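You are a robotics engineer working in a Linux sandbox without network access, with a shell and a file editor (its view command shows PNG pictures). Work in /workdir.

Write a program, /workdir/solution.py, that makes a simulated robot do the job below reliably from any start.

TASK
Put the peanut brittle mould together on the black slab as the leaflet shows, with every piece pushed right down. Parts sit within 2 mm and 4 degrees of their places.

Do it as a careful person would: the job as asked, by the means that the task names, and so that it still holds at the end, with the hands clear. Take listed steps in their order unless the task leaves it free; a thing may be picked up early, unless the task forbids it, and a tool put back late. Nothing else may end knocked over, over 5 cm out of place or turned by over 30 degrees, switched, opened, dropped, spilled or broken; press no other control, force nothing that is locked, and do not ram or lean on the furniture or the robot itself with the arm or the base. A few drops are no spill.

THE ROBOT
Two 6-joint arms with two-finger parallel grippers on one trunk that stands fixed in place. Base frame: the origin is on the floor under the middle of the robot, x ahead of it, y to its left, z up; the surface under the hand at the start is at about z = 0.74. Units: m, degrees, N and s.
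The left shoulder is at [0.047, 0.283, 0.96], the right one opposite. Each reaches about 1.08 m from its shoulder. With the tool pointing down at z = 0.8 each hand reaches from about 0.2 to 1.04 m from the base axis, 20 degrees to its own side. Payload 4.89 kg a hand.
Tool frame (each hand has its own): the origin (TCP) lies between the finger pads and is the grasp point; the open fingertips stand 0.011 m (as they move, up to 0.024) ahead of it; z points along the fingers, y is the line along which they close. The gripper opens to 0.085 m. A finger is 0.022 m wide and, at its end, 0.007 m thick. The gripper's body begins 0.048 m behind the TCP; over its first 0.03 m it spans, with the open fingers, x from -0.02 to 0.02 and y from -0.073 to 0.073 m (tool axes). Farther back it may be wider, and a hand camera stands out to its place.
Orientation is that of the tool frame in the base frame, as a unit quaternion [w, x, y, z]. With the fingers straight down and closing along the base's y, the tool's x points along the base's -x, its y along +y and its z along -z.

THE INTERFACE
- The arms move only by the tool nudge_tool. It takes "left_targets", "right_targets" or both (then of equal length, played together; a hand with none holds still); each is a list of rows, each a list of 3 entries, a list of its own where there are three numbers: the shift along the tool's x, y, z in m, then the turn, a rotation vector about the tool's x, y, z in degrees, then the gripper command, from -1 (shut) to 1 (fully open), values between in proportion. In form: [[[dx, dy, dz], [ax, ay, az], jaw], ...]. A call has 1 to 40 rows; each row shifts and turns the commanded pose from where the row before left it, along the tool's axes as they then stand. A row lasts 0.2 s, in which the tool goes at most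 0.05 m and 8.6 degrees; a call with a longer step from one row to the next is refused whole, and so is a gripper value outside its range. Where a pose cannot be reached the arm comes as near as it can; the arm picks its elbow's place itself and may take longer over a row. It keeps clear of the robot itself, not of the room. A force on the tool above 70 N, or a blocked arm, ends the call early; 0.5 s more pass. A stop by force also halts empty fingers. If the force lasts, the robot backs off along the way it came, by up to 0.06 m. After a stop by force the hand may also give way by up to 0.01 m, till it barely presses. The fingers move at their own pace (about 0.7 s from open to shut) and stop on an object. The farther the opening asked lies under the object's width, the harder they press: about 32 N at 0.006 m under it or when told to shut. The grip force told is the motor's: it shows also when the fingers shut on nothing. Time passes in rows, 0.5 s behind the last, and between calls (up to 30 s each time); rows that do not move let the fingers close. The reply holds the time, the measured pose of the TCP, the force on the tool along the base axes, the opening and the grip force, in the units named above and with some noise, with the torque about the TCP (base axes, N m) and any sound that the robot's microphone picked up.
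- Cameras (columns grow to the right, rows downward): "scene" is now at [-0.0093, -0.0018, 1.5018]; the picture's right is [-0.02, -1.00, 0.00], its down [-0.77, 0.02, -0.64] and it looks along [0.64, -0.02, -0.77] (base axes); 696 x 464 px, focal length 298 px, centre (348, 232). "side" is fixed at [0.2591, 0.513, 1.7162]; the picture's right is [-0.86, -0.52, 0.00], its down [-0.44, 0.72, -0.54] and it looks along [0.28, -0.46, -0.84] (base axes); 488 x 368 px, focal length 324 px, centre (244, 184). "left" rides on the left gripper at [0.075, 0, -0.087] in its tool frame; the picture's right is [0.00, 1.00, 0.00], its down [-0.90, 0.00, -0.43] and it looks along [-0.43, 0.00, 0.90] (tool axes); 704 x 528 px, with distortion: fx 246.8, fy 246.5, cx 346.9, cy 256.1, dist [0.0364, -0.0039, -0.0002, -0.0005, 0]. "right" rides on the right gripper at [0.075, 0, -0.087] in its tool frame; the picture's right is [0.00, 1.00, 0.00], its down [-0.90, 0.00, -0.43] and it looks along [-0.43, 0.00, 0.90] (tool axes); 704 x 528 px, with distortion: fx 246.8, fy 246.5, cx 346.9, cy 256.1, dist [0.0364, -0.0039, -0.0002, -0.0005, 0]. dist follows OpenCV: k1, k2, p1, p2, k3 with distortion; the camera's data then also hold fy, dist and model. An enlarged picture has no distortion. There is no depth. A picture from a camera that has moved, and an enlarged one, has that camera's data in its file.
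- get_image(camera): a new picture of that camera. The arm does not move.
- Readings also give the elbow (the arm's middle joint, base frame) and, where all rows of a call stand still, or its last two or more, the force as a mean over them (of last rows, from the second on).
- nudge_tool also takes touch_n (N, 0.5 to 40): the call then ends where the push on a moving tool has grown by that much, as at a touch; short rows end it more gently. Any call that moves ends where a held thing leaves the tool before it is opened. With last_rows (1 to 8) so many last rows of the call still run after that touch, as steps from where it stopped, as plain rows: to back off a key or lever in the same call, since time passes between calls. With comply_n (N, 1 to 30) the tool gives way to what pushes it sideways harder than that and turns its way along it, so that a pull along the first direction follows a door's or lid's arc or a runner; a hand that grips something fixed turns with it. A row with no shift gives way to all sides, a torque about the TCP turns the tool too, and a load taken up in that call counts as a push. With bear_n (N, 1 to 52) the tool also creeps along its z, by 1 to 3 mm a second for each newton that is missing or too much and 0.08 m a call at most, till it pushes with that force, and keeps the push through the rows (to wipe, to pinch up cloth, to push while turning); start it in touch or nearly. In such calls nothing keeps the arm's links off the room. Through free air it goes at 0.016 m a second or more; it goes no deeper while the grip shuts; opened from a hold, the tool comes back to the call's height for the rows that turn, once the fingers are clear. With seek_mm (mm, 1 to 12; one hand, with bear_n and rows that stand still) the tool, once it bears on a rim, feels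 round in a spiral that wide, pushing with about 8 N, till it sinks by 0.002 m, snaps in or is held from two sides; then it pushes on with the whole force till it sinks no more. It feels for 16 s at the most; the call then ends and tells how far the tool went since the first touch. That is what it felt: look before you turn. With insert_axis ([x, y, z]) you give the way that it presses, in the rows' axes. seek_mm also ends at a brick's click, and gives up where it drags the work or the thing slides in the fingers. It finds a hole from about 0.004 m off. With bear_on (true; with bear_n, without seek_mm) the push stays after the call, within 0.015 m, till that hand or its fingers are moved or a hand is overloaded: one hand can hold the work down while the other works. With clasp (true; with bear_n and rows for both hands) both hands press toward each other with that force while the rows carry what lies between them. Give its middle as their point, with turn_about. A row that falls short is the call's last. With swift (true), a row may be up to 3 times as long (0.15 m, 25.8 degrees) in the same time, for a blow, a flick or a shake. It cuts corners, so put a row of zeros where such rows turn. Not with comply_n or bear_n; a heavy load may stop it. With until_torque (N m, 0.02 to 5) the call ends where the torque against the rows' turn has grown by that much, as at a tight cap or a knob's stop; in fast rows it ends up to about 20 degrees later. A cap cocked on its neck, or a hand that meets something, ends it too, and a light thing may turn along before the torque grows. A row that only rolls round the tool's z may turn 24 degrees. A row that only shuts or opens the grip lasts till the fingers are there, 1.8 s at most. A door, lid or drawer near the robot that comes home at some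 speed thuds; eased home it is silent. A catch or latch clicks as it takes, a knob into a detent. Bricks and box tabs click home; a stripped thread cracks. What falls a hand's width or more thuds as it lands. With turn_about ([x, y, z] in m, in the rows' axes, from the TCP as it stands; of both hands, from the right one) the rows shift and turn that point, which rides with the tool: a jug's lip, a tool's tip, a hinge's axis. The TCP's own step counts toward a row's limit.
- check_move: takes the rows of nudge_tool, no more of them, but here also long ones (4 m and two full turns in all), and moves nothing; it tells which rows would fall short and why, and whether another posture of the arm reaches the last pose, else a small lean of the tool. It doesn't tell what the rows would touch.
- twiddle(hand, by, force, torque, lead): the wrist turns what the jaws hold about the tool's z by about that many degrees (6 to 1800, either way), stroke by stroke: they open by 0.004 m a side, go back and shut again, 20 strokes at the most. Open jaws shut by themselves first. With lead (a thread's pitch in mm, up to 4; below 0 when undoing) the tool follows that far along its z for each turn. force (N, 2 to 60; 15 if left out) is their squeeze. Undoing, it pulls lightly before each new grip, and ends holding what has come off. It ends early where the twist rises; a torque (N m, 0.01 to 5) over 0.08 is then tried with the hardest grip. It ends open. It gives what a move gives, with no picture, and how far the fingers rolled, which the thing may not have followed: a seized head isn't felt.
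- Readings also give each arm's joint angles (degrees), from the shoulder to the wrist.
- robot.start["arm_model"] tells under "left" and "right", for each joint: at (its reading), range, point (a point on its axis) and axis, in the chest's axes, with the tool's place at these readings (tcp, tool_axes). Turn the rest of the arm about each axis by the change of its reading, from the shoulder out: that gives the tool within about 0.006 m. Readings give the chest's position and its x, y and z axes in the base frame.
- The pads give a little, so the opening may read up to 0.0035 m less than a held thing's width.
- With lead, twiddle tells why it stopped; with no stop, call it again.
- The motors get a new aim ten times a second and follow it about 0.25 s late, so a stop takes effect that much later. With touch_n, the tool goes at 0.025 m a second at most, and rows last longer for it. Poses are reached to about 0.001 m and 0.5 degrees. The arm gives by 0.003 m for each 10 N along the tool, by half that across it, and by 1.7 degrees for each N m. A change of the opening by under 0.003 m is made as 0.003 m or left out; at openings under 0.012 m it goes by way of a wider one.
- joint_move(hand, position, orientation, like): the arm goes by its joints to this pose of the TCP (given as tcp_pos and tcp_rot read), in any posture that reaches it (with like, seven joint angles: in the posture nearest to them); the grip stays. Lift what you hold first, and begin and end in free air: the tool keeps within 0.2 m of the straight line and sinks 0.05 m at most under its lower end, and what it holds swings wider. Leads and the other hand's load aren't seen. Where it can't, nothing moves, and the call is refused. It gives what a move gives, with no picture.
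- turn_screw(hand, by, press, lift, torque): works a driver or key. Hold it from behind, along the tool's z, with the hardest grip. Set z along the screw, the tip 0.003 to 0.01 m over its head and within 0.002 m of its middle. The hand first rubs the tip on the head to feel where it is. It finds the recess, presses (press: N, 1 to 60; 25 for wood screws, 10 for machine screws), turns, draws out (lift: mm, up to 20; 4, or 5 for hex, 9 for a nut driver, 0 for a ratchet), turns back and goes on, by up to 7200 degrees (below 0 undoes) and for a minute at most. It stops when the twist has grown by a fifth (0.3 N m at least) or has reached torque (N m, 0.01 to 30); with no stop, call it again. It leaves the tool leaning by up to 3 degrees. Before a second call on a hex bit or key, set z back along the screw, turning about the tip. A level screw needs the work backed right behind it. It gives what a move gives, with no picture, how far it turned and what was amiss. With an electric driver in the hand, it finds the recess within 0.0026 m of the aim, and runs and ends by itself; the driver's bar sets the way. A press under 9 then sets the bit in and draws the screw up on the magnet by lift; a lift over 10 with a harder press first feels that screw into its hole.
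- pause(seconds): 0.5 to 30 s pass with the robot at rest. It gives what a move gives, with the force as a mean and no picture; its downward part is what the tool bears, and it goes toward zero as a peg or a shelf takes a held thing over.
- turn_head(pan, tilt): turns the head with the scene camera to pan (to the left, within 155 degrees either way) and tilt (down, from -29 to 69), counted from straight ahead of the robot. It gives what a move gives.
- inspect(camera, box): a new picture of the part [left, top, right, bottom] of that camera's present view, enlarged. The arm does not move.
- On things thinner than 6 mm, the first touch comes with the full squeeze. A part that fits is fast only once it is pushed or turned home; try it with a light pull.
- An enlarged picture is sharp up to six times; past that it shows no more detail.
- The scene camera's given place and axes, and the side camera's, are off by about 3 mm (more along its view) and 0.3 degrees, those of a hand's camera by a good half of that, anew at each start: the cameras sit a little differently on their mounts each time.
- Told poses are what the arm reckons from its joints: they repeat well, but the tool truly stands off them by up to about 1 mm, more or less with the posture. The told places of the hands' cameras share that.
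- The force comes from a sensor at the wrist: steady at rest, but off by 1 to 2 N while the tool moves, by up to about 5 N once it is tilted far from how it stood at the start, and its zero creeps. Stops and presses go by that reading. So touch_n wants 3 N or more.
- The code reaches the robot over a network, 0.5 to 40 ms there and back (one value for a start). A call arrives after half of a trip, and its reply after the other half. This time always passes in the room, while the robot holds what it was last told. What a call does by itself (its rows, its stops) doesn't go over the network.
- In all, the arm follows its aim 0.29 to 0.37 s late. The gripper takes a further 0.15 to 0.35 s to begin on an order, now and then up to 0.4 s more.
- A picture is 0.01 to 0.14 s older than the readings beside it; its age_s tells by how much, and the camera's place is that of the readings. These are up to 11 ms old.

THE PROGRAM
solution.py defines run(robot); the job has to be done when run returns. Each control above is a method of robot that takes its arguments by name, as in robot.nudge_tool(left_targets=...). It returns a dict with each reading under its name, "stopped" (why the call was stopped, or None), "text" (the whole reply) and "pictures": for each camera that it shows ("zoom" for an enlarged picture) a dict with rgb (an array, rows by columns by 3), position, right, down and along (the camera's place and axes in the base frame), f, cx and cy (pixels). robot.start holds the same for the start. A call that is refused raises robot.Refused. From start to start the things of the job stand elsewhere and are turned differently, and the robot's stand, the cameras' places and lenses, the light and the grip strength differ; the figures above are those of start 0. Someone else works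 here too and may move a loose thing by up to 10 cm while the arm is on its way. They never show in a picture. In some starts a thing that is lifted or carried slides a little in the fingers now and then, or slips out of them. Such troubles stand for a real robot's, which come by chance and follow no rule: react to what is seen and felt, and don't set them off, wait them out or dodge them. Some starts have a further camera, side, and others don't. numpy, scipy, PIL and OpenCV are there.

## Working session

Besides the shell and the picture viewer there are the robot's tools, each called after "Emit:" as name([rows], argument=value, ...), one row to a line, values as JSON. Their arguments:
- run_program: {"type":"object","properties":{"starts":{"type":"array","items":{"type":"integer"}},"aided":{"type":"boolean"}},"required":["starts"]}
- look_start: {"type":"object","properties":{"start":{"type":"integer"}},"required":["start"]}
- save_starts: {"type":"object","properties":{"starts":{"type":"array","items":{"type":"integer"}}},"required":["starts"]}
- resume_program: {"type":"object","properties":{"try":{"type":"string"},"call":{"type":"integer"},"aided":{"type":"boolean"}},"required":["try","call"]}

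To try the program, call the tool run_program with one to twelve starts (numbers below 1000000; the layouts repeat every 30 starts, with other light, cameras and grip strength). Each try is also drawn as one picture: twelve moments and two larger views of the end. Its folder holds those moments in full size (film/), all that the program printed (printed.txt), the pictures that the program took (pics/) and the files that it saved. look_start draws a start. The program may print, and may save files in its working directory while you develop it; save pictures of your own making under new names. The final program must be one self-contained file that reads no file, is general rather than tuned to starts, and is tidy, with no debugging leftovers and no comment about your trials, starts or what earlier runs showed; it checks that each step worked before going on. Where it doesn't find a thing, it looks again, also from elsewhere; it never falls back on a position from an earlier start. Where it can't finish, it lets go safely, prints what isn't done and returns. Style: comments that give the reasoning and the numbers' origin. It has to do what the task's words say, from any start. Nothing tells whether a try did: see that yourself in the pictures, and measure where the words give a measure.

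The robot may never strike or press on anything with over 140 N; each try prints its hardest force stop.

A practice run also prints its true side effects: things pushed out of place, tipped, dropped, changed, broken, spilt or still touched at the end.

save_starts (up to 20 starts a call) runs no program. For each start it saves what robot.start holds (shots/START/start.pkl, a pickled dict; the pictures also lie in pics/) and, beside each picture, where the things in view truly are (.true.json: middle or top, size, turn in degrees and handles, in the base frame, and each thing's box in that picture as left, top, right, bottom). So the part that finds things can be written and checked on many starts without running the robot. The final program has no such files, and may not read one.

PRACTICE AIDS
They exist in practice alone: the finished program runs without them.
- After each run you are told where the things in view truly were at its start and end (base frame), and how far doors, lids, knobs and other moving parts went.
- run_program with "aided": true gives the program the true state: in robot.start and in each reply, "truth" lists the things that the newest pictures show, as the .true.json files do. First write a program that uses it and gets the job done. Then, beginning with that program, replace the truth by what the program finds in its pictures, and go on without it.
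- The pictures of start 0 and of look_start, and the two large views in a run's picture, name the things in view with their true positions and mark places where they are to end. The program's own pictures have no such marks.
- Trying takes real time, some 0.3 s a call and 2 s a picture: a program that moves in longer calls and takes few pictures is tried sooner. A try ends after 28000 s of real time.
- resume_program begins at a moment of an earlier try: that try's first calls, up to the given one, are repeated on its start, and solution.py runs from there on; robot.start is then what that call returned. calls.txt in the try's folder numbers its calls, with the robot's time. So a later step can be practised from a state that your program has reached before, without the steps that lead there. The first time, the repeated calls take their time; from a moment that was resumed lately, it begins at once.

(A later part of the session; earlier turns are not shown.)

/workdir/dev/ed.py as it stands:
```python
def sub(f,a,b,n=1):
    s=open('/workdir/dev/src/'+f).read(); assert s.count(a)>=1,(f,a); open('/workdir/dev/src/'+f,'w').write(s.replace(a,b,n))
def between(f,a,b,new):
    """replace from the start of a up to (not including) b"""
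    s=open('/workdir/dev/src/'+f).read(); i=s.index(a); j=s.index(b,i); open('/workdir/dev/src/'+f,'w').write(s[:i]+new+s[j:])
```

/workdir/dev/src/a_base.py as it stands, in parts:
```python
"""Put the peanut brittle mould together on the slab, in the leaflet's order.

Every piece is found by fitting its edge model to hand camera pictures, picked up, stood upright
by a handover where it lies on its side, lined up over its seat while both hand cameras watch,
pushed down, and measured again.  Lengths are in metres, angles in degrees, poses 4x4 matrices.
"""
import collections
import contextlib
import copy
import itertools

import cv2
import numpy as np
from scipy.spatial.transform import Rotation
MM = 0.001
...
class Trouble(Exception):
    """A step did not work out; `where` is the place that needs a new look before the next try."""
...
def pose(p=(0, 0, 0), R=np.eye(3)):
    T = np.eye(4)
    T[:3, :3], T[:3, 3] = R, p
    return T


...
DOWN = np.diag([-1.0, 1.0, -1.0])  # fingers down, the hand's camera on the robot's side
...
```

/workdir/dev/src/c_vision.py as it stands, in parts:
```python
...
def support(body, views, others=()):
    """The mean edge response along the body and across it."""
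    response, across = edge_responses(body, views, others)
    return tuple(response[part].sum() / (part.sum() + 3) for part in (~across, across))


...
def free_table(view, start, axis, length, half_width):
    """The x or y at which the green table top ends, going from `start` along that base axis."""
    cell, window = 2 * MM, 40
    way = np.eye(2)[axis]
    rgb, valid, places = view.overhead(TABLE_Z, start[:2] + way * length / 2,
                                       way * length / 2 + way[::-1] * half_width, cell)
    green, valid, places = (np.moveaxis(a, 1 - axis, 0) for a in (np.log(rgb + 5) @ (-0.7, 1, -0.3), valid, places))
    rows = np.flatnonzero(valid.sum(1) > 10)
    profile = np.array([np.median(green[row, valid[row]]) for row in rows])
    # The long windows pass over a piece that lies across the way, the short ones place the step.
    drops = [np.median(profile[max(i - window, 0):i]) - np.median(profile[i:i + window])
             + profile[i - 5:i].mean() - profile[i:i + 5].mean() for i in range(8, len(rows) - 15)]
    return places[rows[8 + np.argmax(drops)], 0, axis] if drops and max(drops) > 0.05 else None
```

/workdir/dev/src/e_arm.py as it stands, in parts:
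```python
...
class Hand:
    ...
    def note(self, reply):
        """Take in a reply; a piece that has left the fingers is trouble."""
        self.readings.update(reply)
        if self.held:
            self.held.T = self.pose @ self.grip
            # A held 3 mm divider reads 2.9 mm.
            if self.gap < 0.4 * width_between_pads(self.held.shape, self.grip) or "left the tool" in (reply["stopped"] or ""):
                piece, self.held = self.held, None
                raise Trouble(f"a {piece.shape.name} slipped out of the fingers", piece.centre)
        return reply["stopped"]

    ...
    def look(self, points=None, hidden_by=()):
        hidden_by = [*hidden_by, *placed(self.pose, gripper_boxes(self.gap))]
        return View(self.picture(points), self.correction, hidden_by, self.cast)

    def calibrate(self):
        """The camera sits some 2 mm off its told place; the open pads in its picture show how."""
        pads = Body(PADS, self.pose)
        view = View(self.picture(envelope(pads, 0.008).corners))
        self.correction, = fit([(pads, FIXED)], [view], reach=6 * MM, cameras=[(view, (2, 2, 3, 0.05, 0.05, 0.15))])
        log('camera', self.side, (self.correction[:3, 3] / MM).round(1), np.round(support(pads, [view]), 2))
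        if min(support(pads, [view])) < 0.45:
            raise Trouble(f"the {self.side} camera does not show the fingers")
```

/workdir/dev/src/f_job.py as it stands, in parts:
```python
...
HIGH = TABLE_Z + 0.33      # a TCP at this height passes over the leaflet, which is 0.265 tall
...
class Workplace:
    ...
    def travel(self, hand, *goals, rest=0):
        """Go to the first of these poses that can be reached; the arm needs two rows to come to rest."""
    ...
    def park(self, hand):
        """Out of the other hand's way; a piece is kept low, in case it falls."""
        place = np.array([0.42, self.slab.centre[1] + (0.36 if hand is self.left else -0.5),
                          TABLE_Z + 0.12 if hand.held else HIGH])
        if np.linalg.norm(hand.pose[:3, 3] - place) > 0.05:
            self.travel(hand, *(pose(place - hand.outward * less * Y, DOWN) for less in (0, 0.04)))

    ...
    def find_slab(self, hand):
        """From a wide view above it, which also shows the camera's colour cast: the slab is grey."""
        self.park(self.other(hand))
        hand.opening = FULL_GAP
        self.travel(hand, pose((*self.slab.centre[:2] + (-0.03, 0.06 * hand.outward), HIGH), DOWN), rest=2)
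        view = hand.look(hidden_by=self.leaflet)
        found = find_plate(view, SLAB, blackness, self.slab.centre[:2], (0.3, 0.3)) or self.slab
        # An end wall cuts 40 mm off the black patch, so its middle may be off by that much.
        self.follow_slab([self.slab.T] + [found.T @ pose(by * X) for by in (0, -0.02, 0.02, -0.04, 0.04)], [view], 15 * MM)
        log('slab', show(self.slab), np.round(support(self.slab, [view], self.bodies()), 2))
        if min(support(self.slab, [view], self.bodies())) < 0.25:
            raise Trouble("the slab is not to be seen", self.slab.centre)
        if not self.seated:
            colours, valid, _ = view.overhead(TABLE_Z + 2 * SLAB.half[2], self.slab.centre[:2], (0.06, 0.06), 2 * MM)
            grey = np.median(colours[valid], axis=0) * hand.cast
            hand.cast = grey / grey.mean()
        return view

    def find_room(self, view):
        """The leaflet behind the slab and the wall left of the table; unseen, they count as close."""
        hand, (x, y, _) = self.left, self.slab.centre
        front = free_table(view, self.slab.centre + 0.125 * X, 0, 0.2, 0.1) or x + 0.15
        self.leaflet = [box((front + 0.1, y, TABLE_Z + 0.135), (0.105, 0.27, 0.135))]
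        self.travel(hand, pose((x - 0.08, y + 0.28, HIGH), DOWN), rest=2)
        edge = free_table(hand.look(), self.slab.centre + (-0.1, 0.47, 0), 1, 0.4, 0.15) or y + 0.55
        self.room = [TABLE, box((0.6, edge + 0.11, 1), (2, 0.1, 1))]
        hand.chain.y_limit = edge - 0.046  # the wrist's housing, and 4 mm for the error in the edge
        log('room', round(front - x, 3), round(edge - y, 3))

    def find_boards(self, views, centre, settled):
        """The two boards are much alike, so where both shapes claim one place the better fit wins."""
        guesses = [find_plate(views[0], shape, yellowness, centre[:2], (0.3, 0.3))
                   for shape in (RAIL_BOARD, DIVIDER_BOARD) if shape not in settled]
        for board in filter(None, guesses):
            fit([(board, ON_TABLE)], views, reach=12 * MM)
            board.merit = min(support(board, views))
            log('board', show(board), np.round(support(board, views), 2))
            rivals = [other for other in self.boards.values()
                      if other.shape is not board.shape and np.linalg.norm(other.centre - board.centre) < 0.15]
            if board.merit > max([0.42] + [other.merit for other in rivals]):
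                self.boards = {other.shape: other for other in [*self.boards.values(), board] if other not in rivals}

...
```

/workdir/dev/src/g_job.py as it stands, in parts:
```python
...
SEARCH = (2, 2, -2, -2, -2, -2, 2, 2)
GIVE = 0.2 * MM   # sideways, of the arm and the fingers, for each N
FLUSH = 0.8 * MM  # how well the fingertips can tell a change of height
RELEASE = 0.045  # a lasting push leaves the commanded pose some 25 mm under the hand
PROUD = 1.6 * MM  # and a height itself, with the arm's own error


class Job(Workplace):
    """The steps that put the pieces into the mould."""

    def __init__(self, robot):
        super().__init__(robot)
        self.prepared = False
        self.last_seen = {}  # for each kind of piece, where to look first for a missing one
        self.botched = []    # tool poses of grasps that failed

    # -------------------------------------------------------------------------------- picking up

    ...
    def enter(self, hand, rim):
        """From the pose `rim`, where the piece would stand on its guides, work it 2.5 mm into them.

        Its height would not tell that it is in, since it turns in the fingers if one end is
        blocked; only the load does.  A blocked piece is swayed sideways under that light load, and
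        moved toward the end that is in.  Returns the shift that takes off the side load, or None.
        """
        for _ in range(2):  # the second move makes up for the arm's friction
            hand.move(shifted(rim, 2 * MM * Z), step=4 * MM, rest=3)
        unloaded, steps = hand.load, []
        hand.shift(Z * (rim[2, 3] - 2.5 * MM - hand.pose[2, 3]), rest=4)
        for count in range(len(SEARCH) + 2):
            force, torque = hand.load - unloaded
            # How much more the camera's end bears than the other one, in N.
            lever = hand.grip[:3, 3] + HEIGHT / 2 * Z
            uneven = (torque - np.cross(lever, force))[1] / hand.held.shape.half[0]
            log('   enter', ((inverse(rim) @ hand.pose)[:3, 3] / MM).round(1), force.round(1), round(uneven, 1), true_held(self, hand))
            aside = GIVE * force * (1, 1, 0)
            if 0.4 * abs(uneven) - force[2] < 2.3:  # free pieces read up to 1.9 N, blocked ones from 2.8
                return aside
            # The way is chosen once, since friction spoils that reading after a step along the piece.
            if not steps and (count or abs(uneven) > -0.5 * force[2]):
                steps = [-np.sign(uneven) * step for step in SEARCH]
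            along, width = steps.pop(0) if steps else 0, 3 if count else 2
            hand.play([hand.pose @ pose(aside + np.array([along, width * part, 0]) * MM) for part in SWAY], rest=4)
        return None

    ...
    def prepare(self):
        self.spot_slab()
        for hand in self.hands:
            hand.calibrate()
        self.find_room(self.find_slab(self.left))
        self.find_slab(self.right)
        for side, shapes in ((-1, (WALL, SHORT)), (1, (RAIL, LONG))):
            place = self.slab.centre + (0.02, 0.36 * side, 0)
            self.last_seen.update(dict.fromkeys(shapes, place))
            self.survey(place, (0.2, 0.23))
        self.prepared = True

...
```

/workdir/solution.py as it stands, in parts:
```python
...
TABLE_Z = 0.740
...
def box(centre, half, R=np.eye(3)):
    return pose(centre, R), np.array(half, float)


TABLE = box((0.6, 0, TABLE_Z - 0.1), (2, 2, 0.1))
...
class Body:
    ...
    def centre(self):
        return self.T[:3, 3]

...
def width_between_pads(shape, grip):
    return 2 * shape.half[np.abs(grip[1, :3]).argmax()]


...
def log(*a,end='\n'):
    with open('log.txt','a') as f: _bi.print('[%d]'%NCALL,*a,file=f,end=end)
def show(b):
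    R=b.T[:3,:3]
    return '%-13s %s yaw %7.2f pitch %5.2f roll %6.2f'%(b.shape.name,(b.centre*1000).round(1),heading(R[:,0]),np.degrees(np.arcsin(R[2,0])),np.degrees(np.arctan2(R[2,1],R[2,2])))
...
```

```bash
cd /workdir; cat dev/src/d_find.py; cat dev/hook.py
```

```text
# ------------------------------------------------------------------------------- finding pieces
# Pieces stand in racks, lean on boards, lie on their sides or have been dropped, so nothing is
# assumed about their poses: every straight edge in space is tried as a long edge of every piece.

def straight_edges(view):
    """End pixels of the picture's straight edges, by Hough voting; slots and grooves are bridged."""
    at, normal = view.edge_at, view.edge_normal
    bins = (np.rint(2 * heading(normal.T))[:, None] + np.arange(-14, 15)).astype(int) % 360
    angle = np.radians(bins / 2)
    distance = np.cos(angle) * at[:, :1] + np.sin(angle) * at[:, 1:]
    cells = bins * 1200 + np.rint(distance / 1.5).astype(int) + 600
    votes, unused, found = np.zeros(360 * 1200), np.ones(len(at), bool), []
    np.add.at(votes, cells, view.edge_strength[:, None])

    def line_through(points):
        run, middle = cv2.fitLine(points.astype(np.float32), cv2.DIST_L2, 0, 0.01, 0.01).reshape(2, 2)
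        return middle, run, run[::-1] * (1, -1)

    while votes.max() > 10:
        voters = on = unused & (cells == votes.argmax()).any(1)
        for _ in range(2):
            middle, run, across = line_through(at[on])
            on = voters | unused & (np.abs((at - middle) @ across) < 1) & (np.abs(normal @ across) > 0.94)
        points = at[on][np.argsort(at[on] @ run)]
        for part in np.split(points, 1 + np.flatnonzero(np.diff(points @ run) > 18)):
            if len(part) > 25:
                middle, run, _ = line_through(part)
                found.append(middle + np.outer((part[[0, -1]] - middle) @ run, run))
        np.subtract.at(votes, cells[on], view.edge_strength[on, None])
        unused &= ~on
    return np.reshape(found, (-1, 2, 2))


def line_responses(view, starts, ends, slack=0.9):
    """The mean edge response along each of many stretches in space."""
    points = starts[:, None] + np.linspace(0.03, 0.97, 24)[:, None] * (ends - starts)[:, None]
    uv, normal, _ = view.locate(points, unit(ends - starts)[:, None])
    return (view.response(uv, normal, slack) * (view.at(view.free, uv) > 0)).mean(1)


def lines_in_space(views):
    """Stretches just above the table that all views show as an edge, the best first."""
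    rays = [view.rays(straight_edges(view)) for view in views]
    found = [np.zeros((0, 2, 3))]
    for a, b in itertools.combinations(range(len(views)), 2):
        i, j = np.indices((len(rays[a]), len(rays[b]))).reshape(2, -1)
        sights, eyes = (rays[a][i], rays[b][j]), (views[a].eye, views[b].eye)
        planes = [unit(np.cross(sight[:, 0], sight[:, 1])) for sight in sights]
        run = np.cross(*planes) + 1e-12
        ends = np.concatenate([
            eyes[k] + sights[k] * (planes[1 - k] @ (eyes[1 - k] - eyes[k]))[:, None, None]
            / (sights[k] @ planes[1 - k][..., None] + 1e-12) for k in (0, 1)], axis=1)
        order = np.argsort((ends * run[:, None]).sum(-1), axis=1)
        shared = np.take_along_axis(ends, order[:, 1:3, None], axis=1)  # what both views show of it
        found.append(shared[(np.linalg.norm(run, axis=1) > 0.15) & (np.abs(unit(run)[:, 2]) < 0.6)
                            & (order[:, 0] // 2 != order[:, 1] // 2)
                            & (np.abs(shared[..., 2] - (TABLE_Z + 0.042)).max(1) < 0.045)])
    found = np.concatenate(found)
    length = np.linalg.norm(found[:, 1] - found[:, 0], axis=1)
    responses = np.array([line_responses(view, found[:, 0], found[:, 1]) for view in views])
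    worth = np.minimum(length, 0.12) * (responses.mean(0) + responses.min(0)) * (length > 0.04)
    return found[[k for k in np.argsort(-worth) if worth[k] > 0.03]]


def pieces_along(line, shapes, views):
    """Poses of the shapes that have the line as a long edge and their other long edges on edges too."""
    run, middle = unit(line[1] - line[0]), line.mean(0)
    level = unit(np.cross(Z, run))
    rolls = np.arange(0, 180, 7.5)
    frames = np.array([turn(run * roll) @ np.column_stack([run, level, np.cross(run, level)]) for roll in rolls])
    signs = CORNERS[:4] * (0, 1, 1)
    offsets, profiles = np.arange(-36, 36.1, 0.5) * MM, []
    for view in views:  # to one view all lines along `run` differ only in how far aside they seem
        aside = unit(np.cross(run, middle - view.eye))
        profiles.append((aside, line_responses(view, *(end + np.outer(offsets, aside) for end in line))))
    for shape in shapes:
        corners = (signs * shape.half) @ frames.transpose(0, 2, 1)  # by roll and corner
        edges = middle + corners[:, None] - corners[:, :, None]     # by roll, the line's corner and corner
        score = np.where(np.abs(wrap(rolls, 90)) < 1, 0.4, 0)[:, None]
        for view, (aside, profile) in zip(views, profiles):
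            sight, ahead = edges - view.eye, np.cross(aside, run)
            shown = ((sight @ frames[:, None]) * signs < 0).any(-1)
            seems = (sight @ aside) / (sight @ ahead) * ((middle - view.eye) @ ahead)
            score = score + (shown * (np.interp(seems, offsets, profile) - 0.25)).sum(-1)
        score[edges[..., 2].min(-1) - abs(line[1, 2] - line[0, 2]) / 2 < TABLE_Z - 3 * MM] = -np.inf
        for _ in range(2):
            roll, corner = np.unravel_index(score.argmax(), score.shape)
            if score[roll, corner] < 0.8:
                break
            score[np.abs(wrap(rolls - rolls[roll], 180)) < 20, corner] = -np.inf
            for flip in (0, 180):
                yield Body(shape, pose(middle - corners[roll, corner], frames[roll] @ turn(X * flip)))


def slide(body, views, reach):
    """Shift the body lengthwise, by up to `reach`, to where its edges are met best; tells how well."""
    steps = np.arange(0, reach, 2.2 / views[0].locate(body.centre, X)[2])  # about two pixels each
    shifts = np.r_[steps, -steps[1:]][:, None] * body.T[:3, 0]
    score, count = -0.03 * np.linalg.norm(shifts, axis=1) / MM * (reach < 0.01), 0
    for view in views:
        point, direction = visible_edges(body, view, anywhere=True)
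        some = (np.arange(len(point)) % 2 == 0) | (np.abs(direction[:, 0]) < 0.9)
        point, direction = apply(body.T, point[some]), direction[some] @ body.T[:3, :3].T
        count += len(point)
        normal, uv = view.locate(point, direction)[1], view.project(point + shifts[:, None])[0]
        score += ((view.response(uv, normal, 1.3) - 0.25) * (view.at(view.free, uv) > 0)).sum(1)
    body.T = shifted(body.T, shifts[score.argmax()])
    return score.max() / count


def slide_to_end(piece, view):
    """Shift a held piece lengthwise till its end under the camera is where the picture darkens most."""
    out = np.sign(apply(inverse(piece.T), view.eye)[0]) * piece.T[:3, 0]
    shifts = np.arange(-20, 20.1, 0.25)[:, None] * MM * out
    # A wooden end face is as bright as the top, so there the edge that seems farthest out counts.
    edges = piece.centre + piece.shape.half[0] * out + np.outer((1, -1)[:1 + piece.shape.wooden], piece.T[:3, 2] * HEIGHT / 2)
    edge = max(edges, key=lambda edge: unit(edge - view.eye) @ out)
    # In red, wood stands out from the slab; in blue, steel from both.
    light = view.at(view.rgb, view.project(edge + shifts)[0])[:, 0 if piece.shape.wooden else 2]
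    fall = light[:-4] - light[4:]
    if fall.max() > 0.15 * light[0]:
        piece.T = shifted(piece.T, shifts[2 + fall.argmax()])


def square_up(body):
    """The roll of a thin piece shows poorly; within a few degrees of a face, it rests on that face."""
    off = wrap(heading(body.T[2, 2:0:-1]), 90)
    if abs(off) < 8:
        body.T = body.T @ pose(R=turn(-off * X))
    return abs(off) < 8


def material(body, views, others=()):
    """How much of the body has its material's colour.  Steel mirrors, so only its top counts."""
    shares = []
    grid = np.column_stack([np.linspace(-0.92, 0.92, 20), np.tile((0.5, -0.5), 10), np.tile((0.5, -0.5), 10)])
    for view in views:
        for axis, side in itertools.product((1, 2), (-1, 1)):
            normal = side * body.T[:3, axis]
            if normal @ unit(view.eye - body.centre) > 0.3 and (body.shape.wooden or normal[2] > 0.7):
                points = apply(body.T, np.where(np.arange(3) == axis, side, grid) * body.shape.half)
                uv = view.project(points[~hidden(points, view.eye, others)])[0]
                red, yellow = view.at(view.tint, uv[view.at(view.free, uv) > 0]).T
                # The pieces' wood has about (0.35, 0.32), the boards (0.19, 0.33), steel (0, 0).
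                shares += list(np.clip((red - 0.8 * yellow + 0.02) / 0.05, 0, 1) * np.clip(red / 0.07 - 1, 0, 1)
                               if body.shape.wooden else np.clip((0.26 - np.hypot(red, yellow)) / 0.1, 0, 1))
    return sum(shares) / (len(shares) + 1)


def merit(body, views, others):
    """Edge points met count for a pose and those missed against it; so does how it would rest."""
    response, across = edge_responses(body, views, others)
    gap = clearance(body.boxes(), [TABLE] + [part for other in others if other is not body for part in other.boxes()])
    tall = 2 * np.abs(body.T[2, 1:3]) @ body.shape.half[1:]  # sunk deeper than that, it is a shadow
    if gap < -tall or (response[~across] - 0.2).sum() <= 0 or (response[across] - 0.08).sum() <= 0:
        return 0.0
    roll = abs(heading(body.T[2, 2:0:-1]))
    # Heights are seen to within 3 mm or so.
    rests = np.interp(gap / MM, (-6, -3.5, 2.5, 4), (0, 1, 1, 0.7)) * np.interp(abs(wrap(roll, 90)), (3, 15), (1, 0.82))
    if roll > 135 and not body.shape.wooden:  # thin steel stands only in a rack or seat, right side up
        rests *= 0.7
    score = (response - 0.2).sum() / len(views) / np.sqrt(body.shape.half[0] / MM)
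    if abs(wrap(roll, 180)) > 15:  # a shadow has long edges like a fallen piece's, but no slots
        rests *= np.interp(response[across].mean(), (0.1, 0.4), (0.6, 1))
    return rests * material(body, views, others) ** 2 * score


def on_body(line, body, within=2.5 * MM):
    points = apply(inverse(body.T), line[0] + np.array([[0.2], [0.8]]) * (line[1] - line[0]))
    return np.all(np.abs(points) < body.shape.half + within)


def alike(a, b):
    """Whether two guesses would come to the same when slid and fitted."""
    relative = inverse(a.T) @ b.T
    notched = 1 if a.shape is RAIL else 2
    return (a.shape is b.shape and abs(relative[0, 0]) > 0.9997 and relative[notched, notched] > 0.99
            and np.all(np.abs(relative[:3, 3]) < (0.02, 1.5 * MM, 1.5 * MM)))


def unexplained(view, known):
    """The view without the known bodies' edges: two dividers side by side outline a third, lying flat."""
    taken = np.zeros_like(view.free)
    for body in known:
        point, direction = visible_edges(body, view, known)
        strokes = view.project(apply(body.T, point[:, None] + direction[:, None] * [[-2 * MM], [2 * MM]]))[0]
        cv2.polylines(taken, strokes.round().astype(np.int32), False, 1, 2)
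    rest = copy.copy(view)
    rest.free = view.free * (1 - taken)
    rest.edge_strength = view.edge_strength * (view.at(taken, view.edge_at) == 0)
    return rest


SURE, LIKELY = 6.5, 3.3  # merits: pieces in plain view reach 5 and more, shadows and grain up to 3


def guesses(shapes, views, sure):
    """Rough poses of pieces, each with how far it may be off lengthwise; `sure` may grow meanwhile."""
    for line in lines_in_space(views)[:200]:
        if not any(on_body(line, body) for body in sure):
            length = np.linalg.norm(line[1] - line[0])
            for body in pieces_along(line, [shape for shape in shapes if length < 2 * shape.half[0] + 0.03], views):
                yield body, abs(body.shape.half[0] - length / 2) + 0.012
    # Between the slab and a board, a fallen divider may show no long edge of its own.
    for slab, shape, end, (roll, gap), flip in itertools.product(
            sure[:1], {LONG, SHORT} & {*shapes}, (90, -90), ((90, 1), (90, 4), (60, 0), (45, 0), (-65, 0)), (0, 180)):
        R = turn(X * (roll + flip))
        _, width, height = np.abs(R) @ shape.half
        beside = slab.T @ pose(R=turn(Z * end)) @ pose((0, SLAB.half[0] + width + gap * MM, 0), R)
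        yield Body(shape, at_height(beside, TABLE_Z + height)), 0.12


def find_pieces(views, shapes, known):
    """All pieces of these shapes that the views show among the known bodies, each with its merit."""
    candidates, tried, sure = [], [], list(known)
    views = [unexplained(view, known) for view in views]
    for body, reach in guesses(shapes, views, sure):
        if any(alike(body, other) for other in tried) or material(body, views) < 0.45:
            continue
        tried.append(Body(body.shape, body.T))
        if slide(body, views, reach) > 0.08:
            fit([(body, GUESSED)], views, known)
            if square_up(body):
                fit([(body, SURVEYED)], views, known, 2 * MM)
            body.merit = merit(body, views, known)
            candidates.append(body)
            if body.merit > SURE:
                sure.append(body)
    found = []
    for body in sorted(candidates, key=lambda body: -body.merit):
        if body.merit > LIKELY and all(clearance(body.boxes(), other.boxes()) > -1.5 * MM for other in found):
            found.append(body)
    return found




# ---- development hook: records every reply, logs to a file
import pickle as _pk, time as _tm, builtins as _bi, traceback as _tb
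_run=run
def log(*a,end='\n'):
    with open('log.txt','a') as f: _bi.print('[%d]'%NCALL,*a,file=f,end=end)
def show(b):
    R=b.T[:3,:3]
    return '%-13s %s yaw %7.2f pitch %5.2f roll %6.2f'%(b.shape.name,(b.centre*1000).round(1),heading(R[:,0]),np.degrees(np.arcsin(R[2,0])),np.degrees(np.arctan2(R[2,1],R[2,2])))
_K=[]
def state(job):
    d=lambda b:(b.shape.name,b.T.copy())
    return dict(slab=d(job.slab),boards=[d(b) for b in job.boards.values()],leaflet=job.leaflet,loose=[d(b) for b in job.loose],seated={SEATS.index(k):d(b) for k,b in job.seated.items()},room=job.room,
        hands={h.side:dict(correction=h.correction,y_limit=h.chain.y_limit,opening=h.opening,held=h.held and d(h.held),grip=h.grip,pose=h.pose) for h in job.hands})
def keep(tag,views,job):
    _K.append(dict(tag=tag,call=NCALL,views=[(v._n,v.T.copy(),v._hid,v._cast) for v in views],state=state(job)))
_vi=View.__init__
def _vinit(s,picture,correction=np.eye(4),hidden_by=(),cast=1.0):
    _vi(s,picture,correction,hidden_by,cast); s._n=NCALL; s._hid=list(hidden_by); s._cast=cast
View.__init__=_vinit
class _Rec:
    def __init__(s,r): s._r=r; s.start=r.start; s.Refused=r.Refused; s.calls=[('start',{},s._strip(r.start))]; s.t=0
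    def _strip(s,d):
        d=dict(d); d['pictures']={k:{a:b for a,b in v.items() if a!='rgb'} for k,v in d.get('pictures',{}).items()}; return d
    def __getattr__(s,n):
        def f(**k):
            snapshot(); r=getattr(s._r,n)(**k); s.calls.append((n,k,s._strip(r))); s.t=r.get('time_s',s.t)
            global NCALL; NCALL=len(s.calls)-1
            if r.get('stopped') and 'as much as was asked' not in r['stopped']: log('      STOP t',s.t,r['stopped'][:110])
            return r
        return f
NCALL=0
def run(robot):
    rec=_Rec(robot); t=_tm.time(); c=_tm.process_time()
    try: _run(rec)
    except Exception: log(_tb.format_exc()); raise
    finally:
        _pk.dump(rec.calls,open('calls.pkl','wb')); _pk.dump(_K,open('keep.pkl','wb')); _pk.dump(_SNAP,open('snap.pkl','wb')); log('real',round(_tm.time()-t),'cpu',round(_tm.process_time()-c),'sim',rec.t)

# ---- snapshots of the job, one before each call, for resuming
import io as _io
_NAMED=lambda:{**{('shape',s.name):s for s in (RAIL,WALL,LONG,SHORT,SLAB,RAIL_BOARD,DIVIDER_BOARD)},**{('seat',i):s for i,s in enumerate(SEATS)}}
_JOB=[];_SNAP={}
_wi=Workplace.__init__
def _winit(s,robot): _wi(s,robot); _JOB[:]=[s]
Workplace.__init__=_winit
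def snapshot():
    if not _JOB: return
    j=_JOB[0]; ids={id(v):k for k,v in _NAMED().items()}
    class P(_pk.Pickler):
        def persistent_id(s,o):
            if id(o) in ids: return ids[id(o)]
            if o is j.robot: return ('robot',)
            if isinstance(o,type) and o.__name__ in('Body','Hand','Chain','Job','Workplace'): return ('class',o.__name__)
            if isinstance(o,np.ndarray) and o.ndim==3 and o.dtype==np.uint8: return ('rgb',o.shape)
    f=_io.BytesIO(); P(f).dump(j); _SNAP[NCALL]=f.getvalue()
def restore(data,robot):
    named=_NAMED()
    class U(_pk.Unpickler):
        def persistent_load(s,k): return robot if k[0]=='robot' else globals()[k[1]] if k[0]=='class' else np.zeros(k[1],np.uint8) if k[0]=='rgb' else named[k]
    j=U(_io.BytesIO(data)).load(); _JOB[:]=[j]
    for h in j.hands:
        if not hasattr(h.chain,'y_limit'): h.chain.y_limit=h.y_limit+0.008
    return j

# ---- truth after each look at the mould (aided runs)
_cm=Workplace.check_mould
def _check(s,views):
    out=_cm(s,views); T=s.robot.calls[-1][2].get('truth')
    slab=[t for t in T or [] if t['name']=='stone slab']
    if slab:
        F=inverse(pose(slab[0]['centre'],s.slab.T[:3,:3])); txt=[]
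        for t in T:
            p=apply(F,t['centre'])
            if t['name'].split()[-1] in('rail','wall','divider') and abs(p[0])<.17 and abs(p[1])<.12:
                seat=min((k for k in SEATS if k.shape.name in t['name']),key=lambda k:np.linalg.norm(k.T[:2,3]-p[:2]))
                d=(p[:2]-seat.T[:2,3])/MM
                txt.append((SEATS.index(seat),'%s%d(%.0f %.0f %.0f t%s)'%(seat.shape.name[0],SEATS.index(seat),*d,t['centre'][2]*1000-772,t['tilt'])))
        log('   TRUE',slab[0]['centre'][:2],*[x for _,x in sorted(txt)])
    return out
Workplace.check_mould=_check

# ---- true height of the held piece and of the neighbours that are off (aided runs)
def true_held(job,hand):
    T=job.robot.calls[-1][2].get('truth')
    if not T or not hand.held: return ''
    F=inverse(job.slab.T); t=min((t for t in T if t['name'].endswith(hand.held.shape.name)),key=lambda t:np.linalg.norm(np.array(t['centre'])-hand.pose[:3,3]),default=None)
    if t is None: return ''
    z=lambda t:[round(z*1000)-758 for z in t['foot_top_z']]
    return 'true %s %s'%(z(t),''.join('%s%d:%d '%(o['name'][0],o['tilt']%180,z(o)[1]) for o in T if o is not t and o['name'].split()[-1] in('rail','wall') and np.abs(apply(F,o['centre'])[:2]).max()<.12 and (z(o)[1]>29 or (o['name'][0]=='g' and 1<o['tilt']%180<179))))
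```

```bash
cd /workdir; cp -r dev/src dev/src_bak_ctx14; cd dev; cat > e_tidy1.py <<'EOF'
from ed import *
between('a_base.py','"""Put the peanut','import collections','''"""Put the peanut brittle mould together on the slab, in the leaflet's order.

The two rails go onto the slab's pins with their grooves inward, then come the two end walls, the two
long dividers and the five short ones.  Each piece is
  - found by fitting its edge model to pictures of the hand cameras,
  - picked up, and stood upright by a handover if it lay on its side,
  - lined up over its seat, felt into its guides and pushed down,
  - checked: its height is felt with the fingertips, and the whole mould is looked at again.
A step that does not work out raises Trouble, which leads to a new look and a new try.

Lengths are in metres, angles in degrees, forces in newtons, and poses are 4x4 matrices.
"""
''')
# ---- room
between('f_job.py','    def find_room(self, view):','    def find_boards','''    def table_end(self, over, start, axis, length, half_width):
        """Where the free table ends, seen from `over` or from beside that; places count from the slab."""
        for aside in (0, 0.05, 0.1):
            self.travel(self.left, pose((*self.slab.centre[:2] + over - (0, aside), HIGH), DOWN), rest=2)
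            end = free_table(self.left.look(), self.slab.centre[:2] + start, axis, length, half_width)
            if end is not None:
                return end
        raise Trouble("it does not show where the free table ends")

    def find_room(self):
        """What the arms have to keep off: the leaflet behind the slab and the wall left of the table."""
        front = self.table_end((-0.03, 0.06), (0.125, 0), 0, 0.2, 0.1)
        self.leaflet = [box((front + 0.1, self.slab.centre[1], TABLE_Z + 0.135), (0.105, 0.27, 0.135))]
        edge = self.table_end((-0.08, 0.28), (-0.1, 0.47), 1, 0.4, 0.15)
        self.room = [TABLE, box((0.6, edge + 0.11, 1), (2, 0.1, 1))]
        self.left.chain.y_limit = edge - 0.046  # the wrist's housing, and 4 mm for the error in the edge
        log('room', round(front - self.slab.centre[0], 3), round(edge - self.slab.centre[1], 3))

''')
sub('f_job.py','''            hand.cast = grey / grey.mean()
        return view
''','''            hand.cast = grey / grey.mean()
''')
sub('c_vision.py','start[:2] + way * length / 2,','start + way * length / 2,')
sub('g_job.py','''            hand.calibrate()
        self.find_room(self.find_slab(self.left))
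''','''            if not hand.calibrate():
                self.park(hand)  # there the next try has another background
                raise Trouble(f"the {hand.side} camera does not show the fingers")
        self.find_slab(self.left)
        self.find_room()
''')
sub('e_arm.py','''the open pads in its picture show how."""''','''the open pads show how, if they show."""''')
sub('e_arm.py','''        if min(support(pads, [view])) < 0.45:
            raise Trouble(f"the {self.side} camera does not show the fingers")
''','''        return min(support(pads, [view])) > 0.45
''')
# ---- wording
sub('e_arm.py','''            # A held 3 mm divider reads 2.9 mm.
            if self.gap < 0.4 * width_between_pads(self.held.shape, self.grip) or "left the tool" in (reply["stopped"] or ""):
''','''            # The pads give, so the opening may read well under the piece's width.
            empty = self.gap < 0.4 * width_between_pads(self.held.shape, self.grip)
            if empty or "left the tool" in (reply["stopped"] or ""):
''')
sub('e_arm.py','f"a {piece.shape.name} slipped out of the fingers"','f"the {piece.shape.name} has slipped out of the fingers"')
sub('g_job.py','# free pieces read up to 1.9 N, blocked ones from 2.8',"# just over the force sensor's error of 2 N")
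between('g_job.py','GIVE = 0.2 * MM','\n\nclass Job','''GIVE = 0.2 * MM   # sideways, of the arm and the fingers, for each N
FLUSH = 0.8 * MM  # how well the fingertips can tell a change of height
PROUD = 1.6 * MM  # and a height itself, with the arm's own error
RELEASE = 0.045   # the lift that ends a lasting push, which leaves the commanded pose 25 mm under the hand
''')
EOF
python3 e_tidy1.py; cd ..; python3 dev/build.py final; awk 'length>116 {print FILENAME": "FNR": "length": "$0}' solution.py
```

```text
1935 lines
solution.py: 182: 123:             self.boxes.append(box(np.array([x + a * (thickness / 2 + 3), b * y, 10.5]) * MM, np.array([2.5, 5, 5.5]) * MM))
solution.py: 667: 126:     edges = piece.centre + piece.shape.half[0] * out + np.outer((1, -1)[:1 + piece.shape.wooden], piece.T[:3, 2] * HEIGHT / 2)
solution.py: 704: 118:     gap = clearance(body.boxes(), [TABLE] + [part for other in others if other is not body for part in other.boxes()])
solution.py: 710: 120:     rests = np.interp(gap / MM, (-6, -3.5, 2.5, 4), (0, 1, 1, 0.7)) * np.interp(abs(wrap(roll, 90)), (3, 15), (1, 0.82))
solution.py: 757: 118:             sure[:1], {LONG, SHORT} & {*shapes}, (90, -90), ((90, 1), (90, 4), (60, 0), (45, 0), (-65, 0)), (0, 180)):
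solution.py: 927: 117:             stopped = self.note(self.robot.nudge_tool(**{self.side + "_targets": rows[first:first + 40]}, **options))
solution.py: 1021: 119:     return is_top(shape, face_held(grip)) and along < OFF_MIDDLE[shape] and height > 15 * MM and abs(grip[2, 0]) < 0.15
solution.py: 1048: 117:     return cost + 3 * any(abs(along - x) < 7 * MM for x in shape.notches) + abs(along) * shape.half[0] / 0.0018, hold
solution.py: 1076: 123:                   pivot @ pose(R=turn(X * lean)) @ inverse(pivot) @ hold_on(shape, face, along, camera_side, depth), False)
solution.py: 1211: 119:         grippers = [(T, half + 0.008) for hand in self.hands for T, half in placed(hand.pose, gripper_boxes(hand.gap))]
solution.py: 1213: 122:             self.slab = picture and find_plate(View(picture, hidden_by=grippers), SLAB, blackness, (0.65, 0), (0.35, 0.5))
solution.py: 1243: 123:         self.follow_slab([self.slab.T] + [found.T @ pose(by * X) for by in (0, -0.02, 0.02, -0.04, 0.04)], [view], 15 * MM)
solution.py: 1247: 117:             colours, valid, _ = view.overhead(TABLE_Z + 2 * SLAB.half[2], self.slab.centre[:2], (0.06, 0.06), 2 * MM)
solution.py: 1278: 117:                 self.boards = {other.shape: other for other in [*self.boards.values(), board] if other not in rivals}
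solution.py: 1310: 121:                   ((0.02, 0.36), (0.02, -0.36), (0, 0), (0, 0.18), (0, -0.18), (-0.18, 0.18), (-0.18, -0.18), (0, -0.6))]
solution.py: 1374: 124:             if (key in out_of_reach or any(np.less(gap_between(T, other), (0.008, 25)).all() for other in self.botched[-3:])
solution.py: 1393: 135:             covered = clearance(raised, [part for other in self.loose if other is not piece for part in other.boxes()] + [TABLE]) < -MM
solution.py: 1398: 131:                 extra = 20 * covered + 2 * (hand is not near) + 10 * np.linalg.norm(piece.centre - self.slab.centre) + 5 * failures
solution.py: 1417: 131:                 if clearance(placed(pose(shift), [core]), fixed) < -2 * MM or (piece.centre + shift - self.slab.centre)[0] < -0.24:
solution.py: 1426: 132:         for (_, way), along, aside in itertools.product(sorted(goals, key=lambda goal: goal[0]), (0, 0.8, -0.8), (0, 3, -3, 7, -7)):
solution.py: 1430: 121:             if all(clearance(placed(shifted(starts[0], shift), fingers[:-1]), fixed, 0.002) > MM for shift in way[::-1]):
solution.py: 1431: 119:                 yield from ((start, way[-1]) for start in sorted(starts, key=lambda start: abs(yaw_of(start[:3, :3]))))
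solution.py: 1437: 121:         for (start, shift), hand in itertools.product(itertools.islice(self.drags(piece), 12), (near, self.other(near))):
solution.py: 1447: 132:         if not landed or hand.pose[2, 3] > start[2, 3] + 3.5 * MM or clearance(placed(hand.pose, gripper_boxes(0)[:2]), light) < MM:
solution.py: 1448: 120:             raise Trouble(f"the fingertips are not on the {piece.shape.name}", piece.centre)  # a board would come along
solution.py: 1457: 117:         view = hand.look(envelope(piece, 0.012).corners, self.leaflet + placed(other.pose, gripper_boxes(other.gap)))
solution.py: 1459: 127:         if support(piece, [view], self.bodies())[0] < 0.35 or not (other.held or material(piece, [view], self.bodies()) > 0.4):
solution.py: 1500: 122:         in_the_way = [piece for piece in pieces if clearance(piece.boxes(), [(self.slab.T, SLAB.half + (0, 0, 0.1))]) < 0]
solution.py: 1545: 135:         self.travel(hand, *sorted(spots, key=lambda spot: -clearance(placed(shifted(spot, -drop * Z), hand.boxes()), fixed[1:], 0.02)))
solution.py: 1551: 125:         piece.T = pose((*piece.centre[:2], TABLE_Z + piece.shape.half[axis]), swing(R[:, axis] * np.sign(R[2, axis]), Z) @ R)
solution.py: 1574: 125:             options.append((abs(spin) + (abs(yaw_of(offer[:3, :3])) + abs(yaw_of(accept[:3, :3]))) / 6, offer, accept, hold))
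solution.py: 1594: 118:         bearers = [(self.slab.T @ other.T, body) for other, body in self.seated.items() if other.shape is seat.bearer]
solution.py: 1854: 132:             if seat not in self.seated and piece.shape is seat.shape and np.less(self.misfit(piece, seat), (3.5 * MM, 0.022)).all():
```

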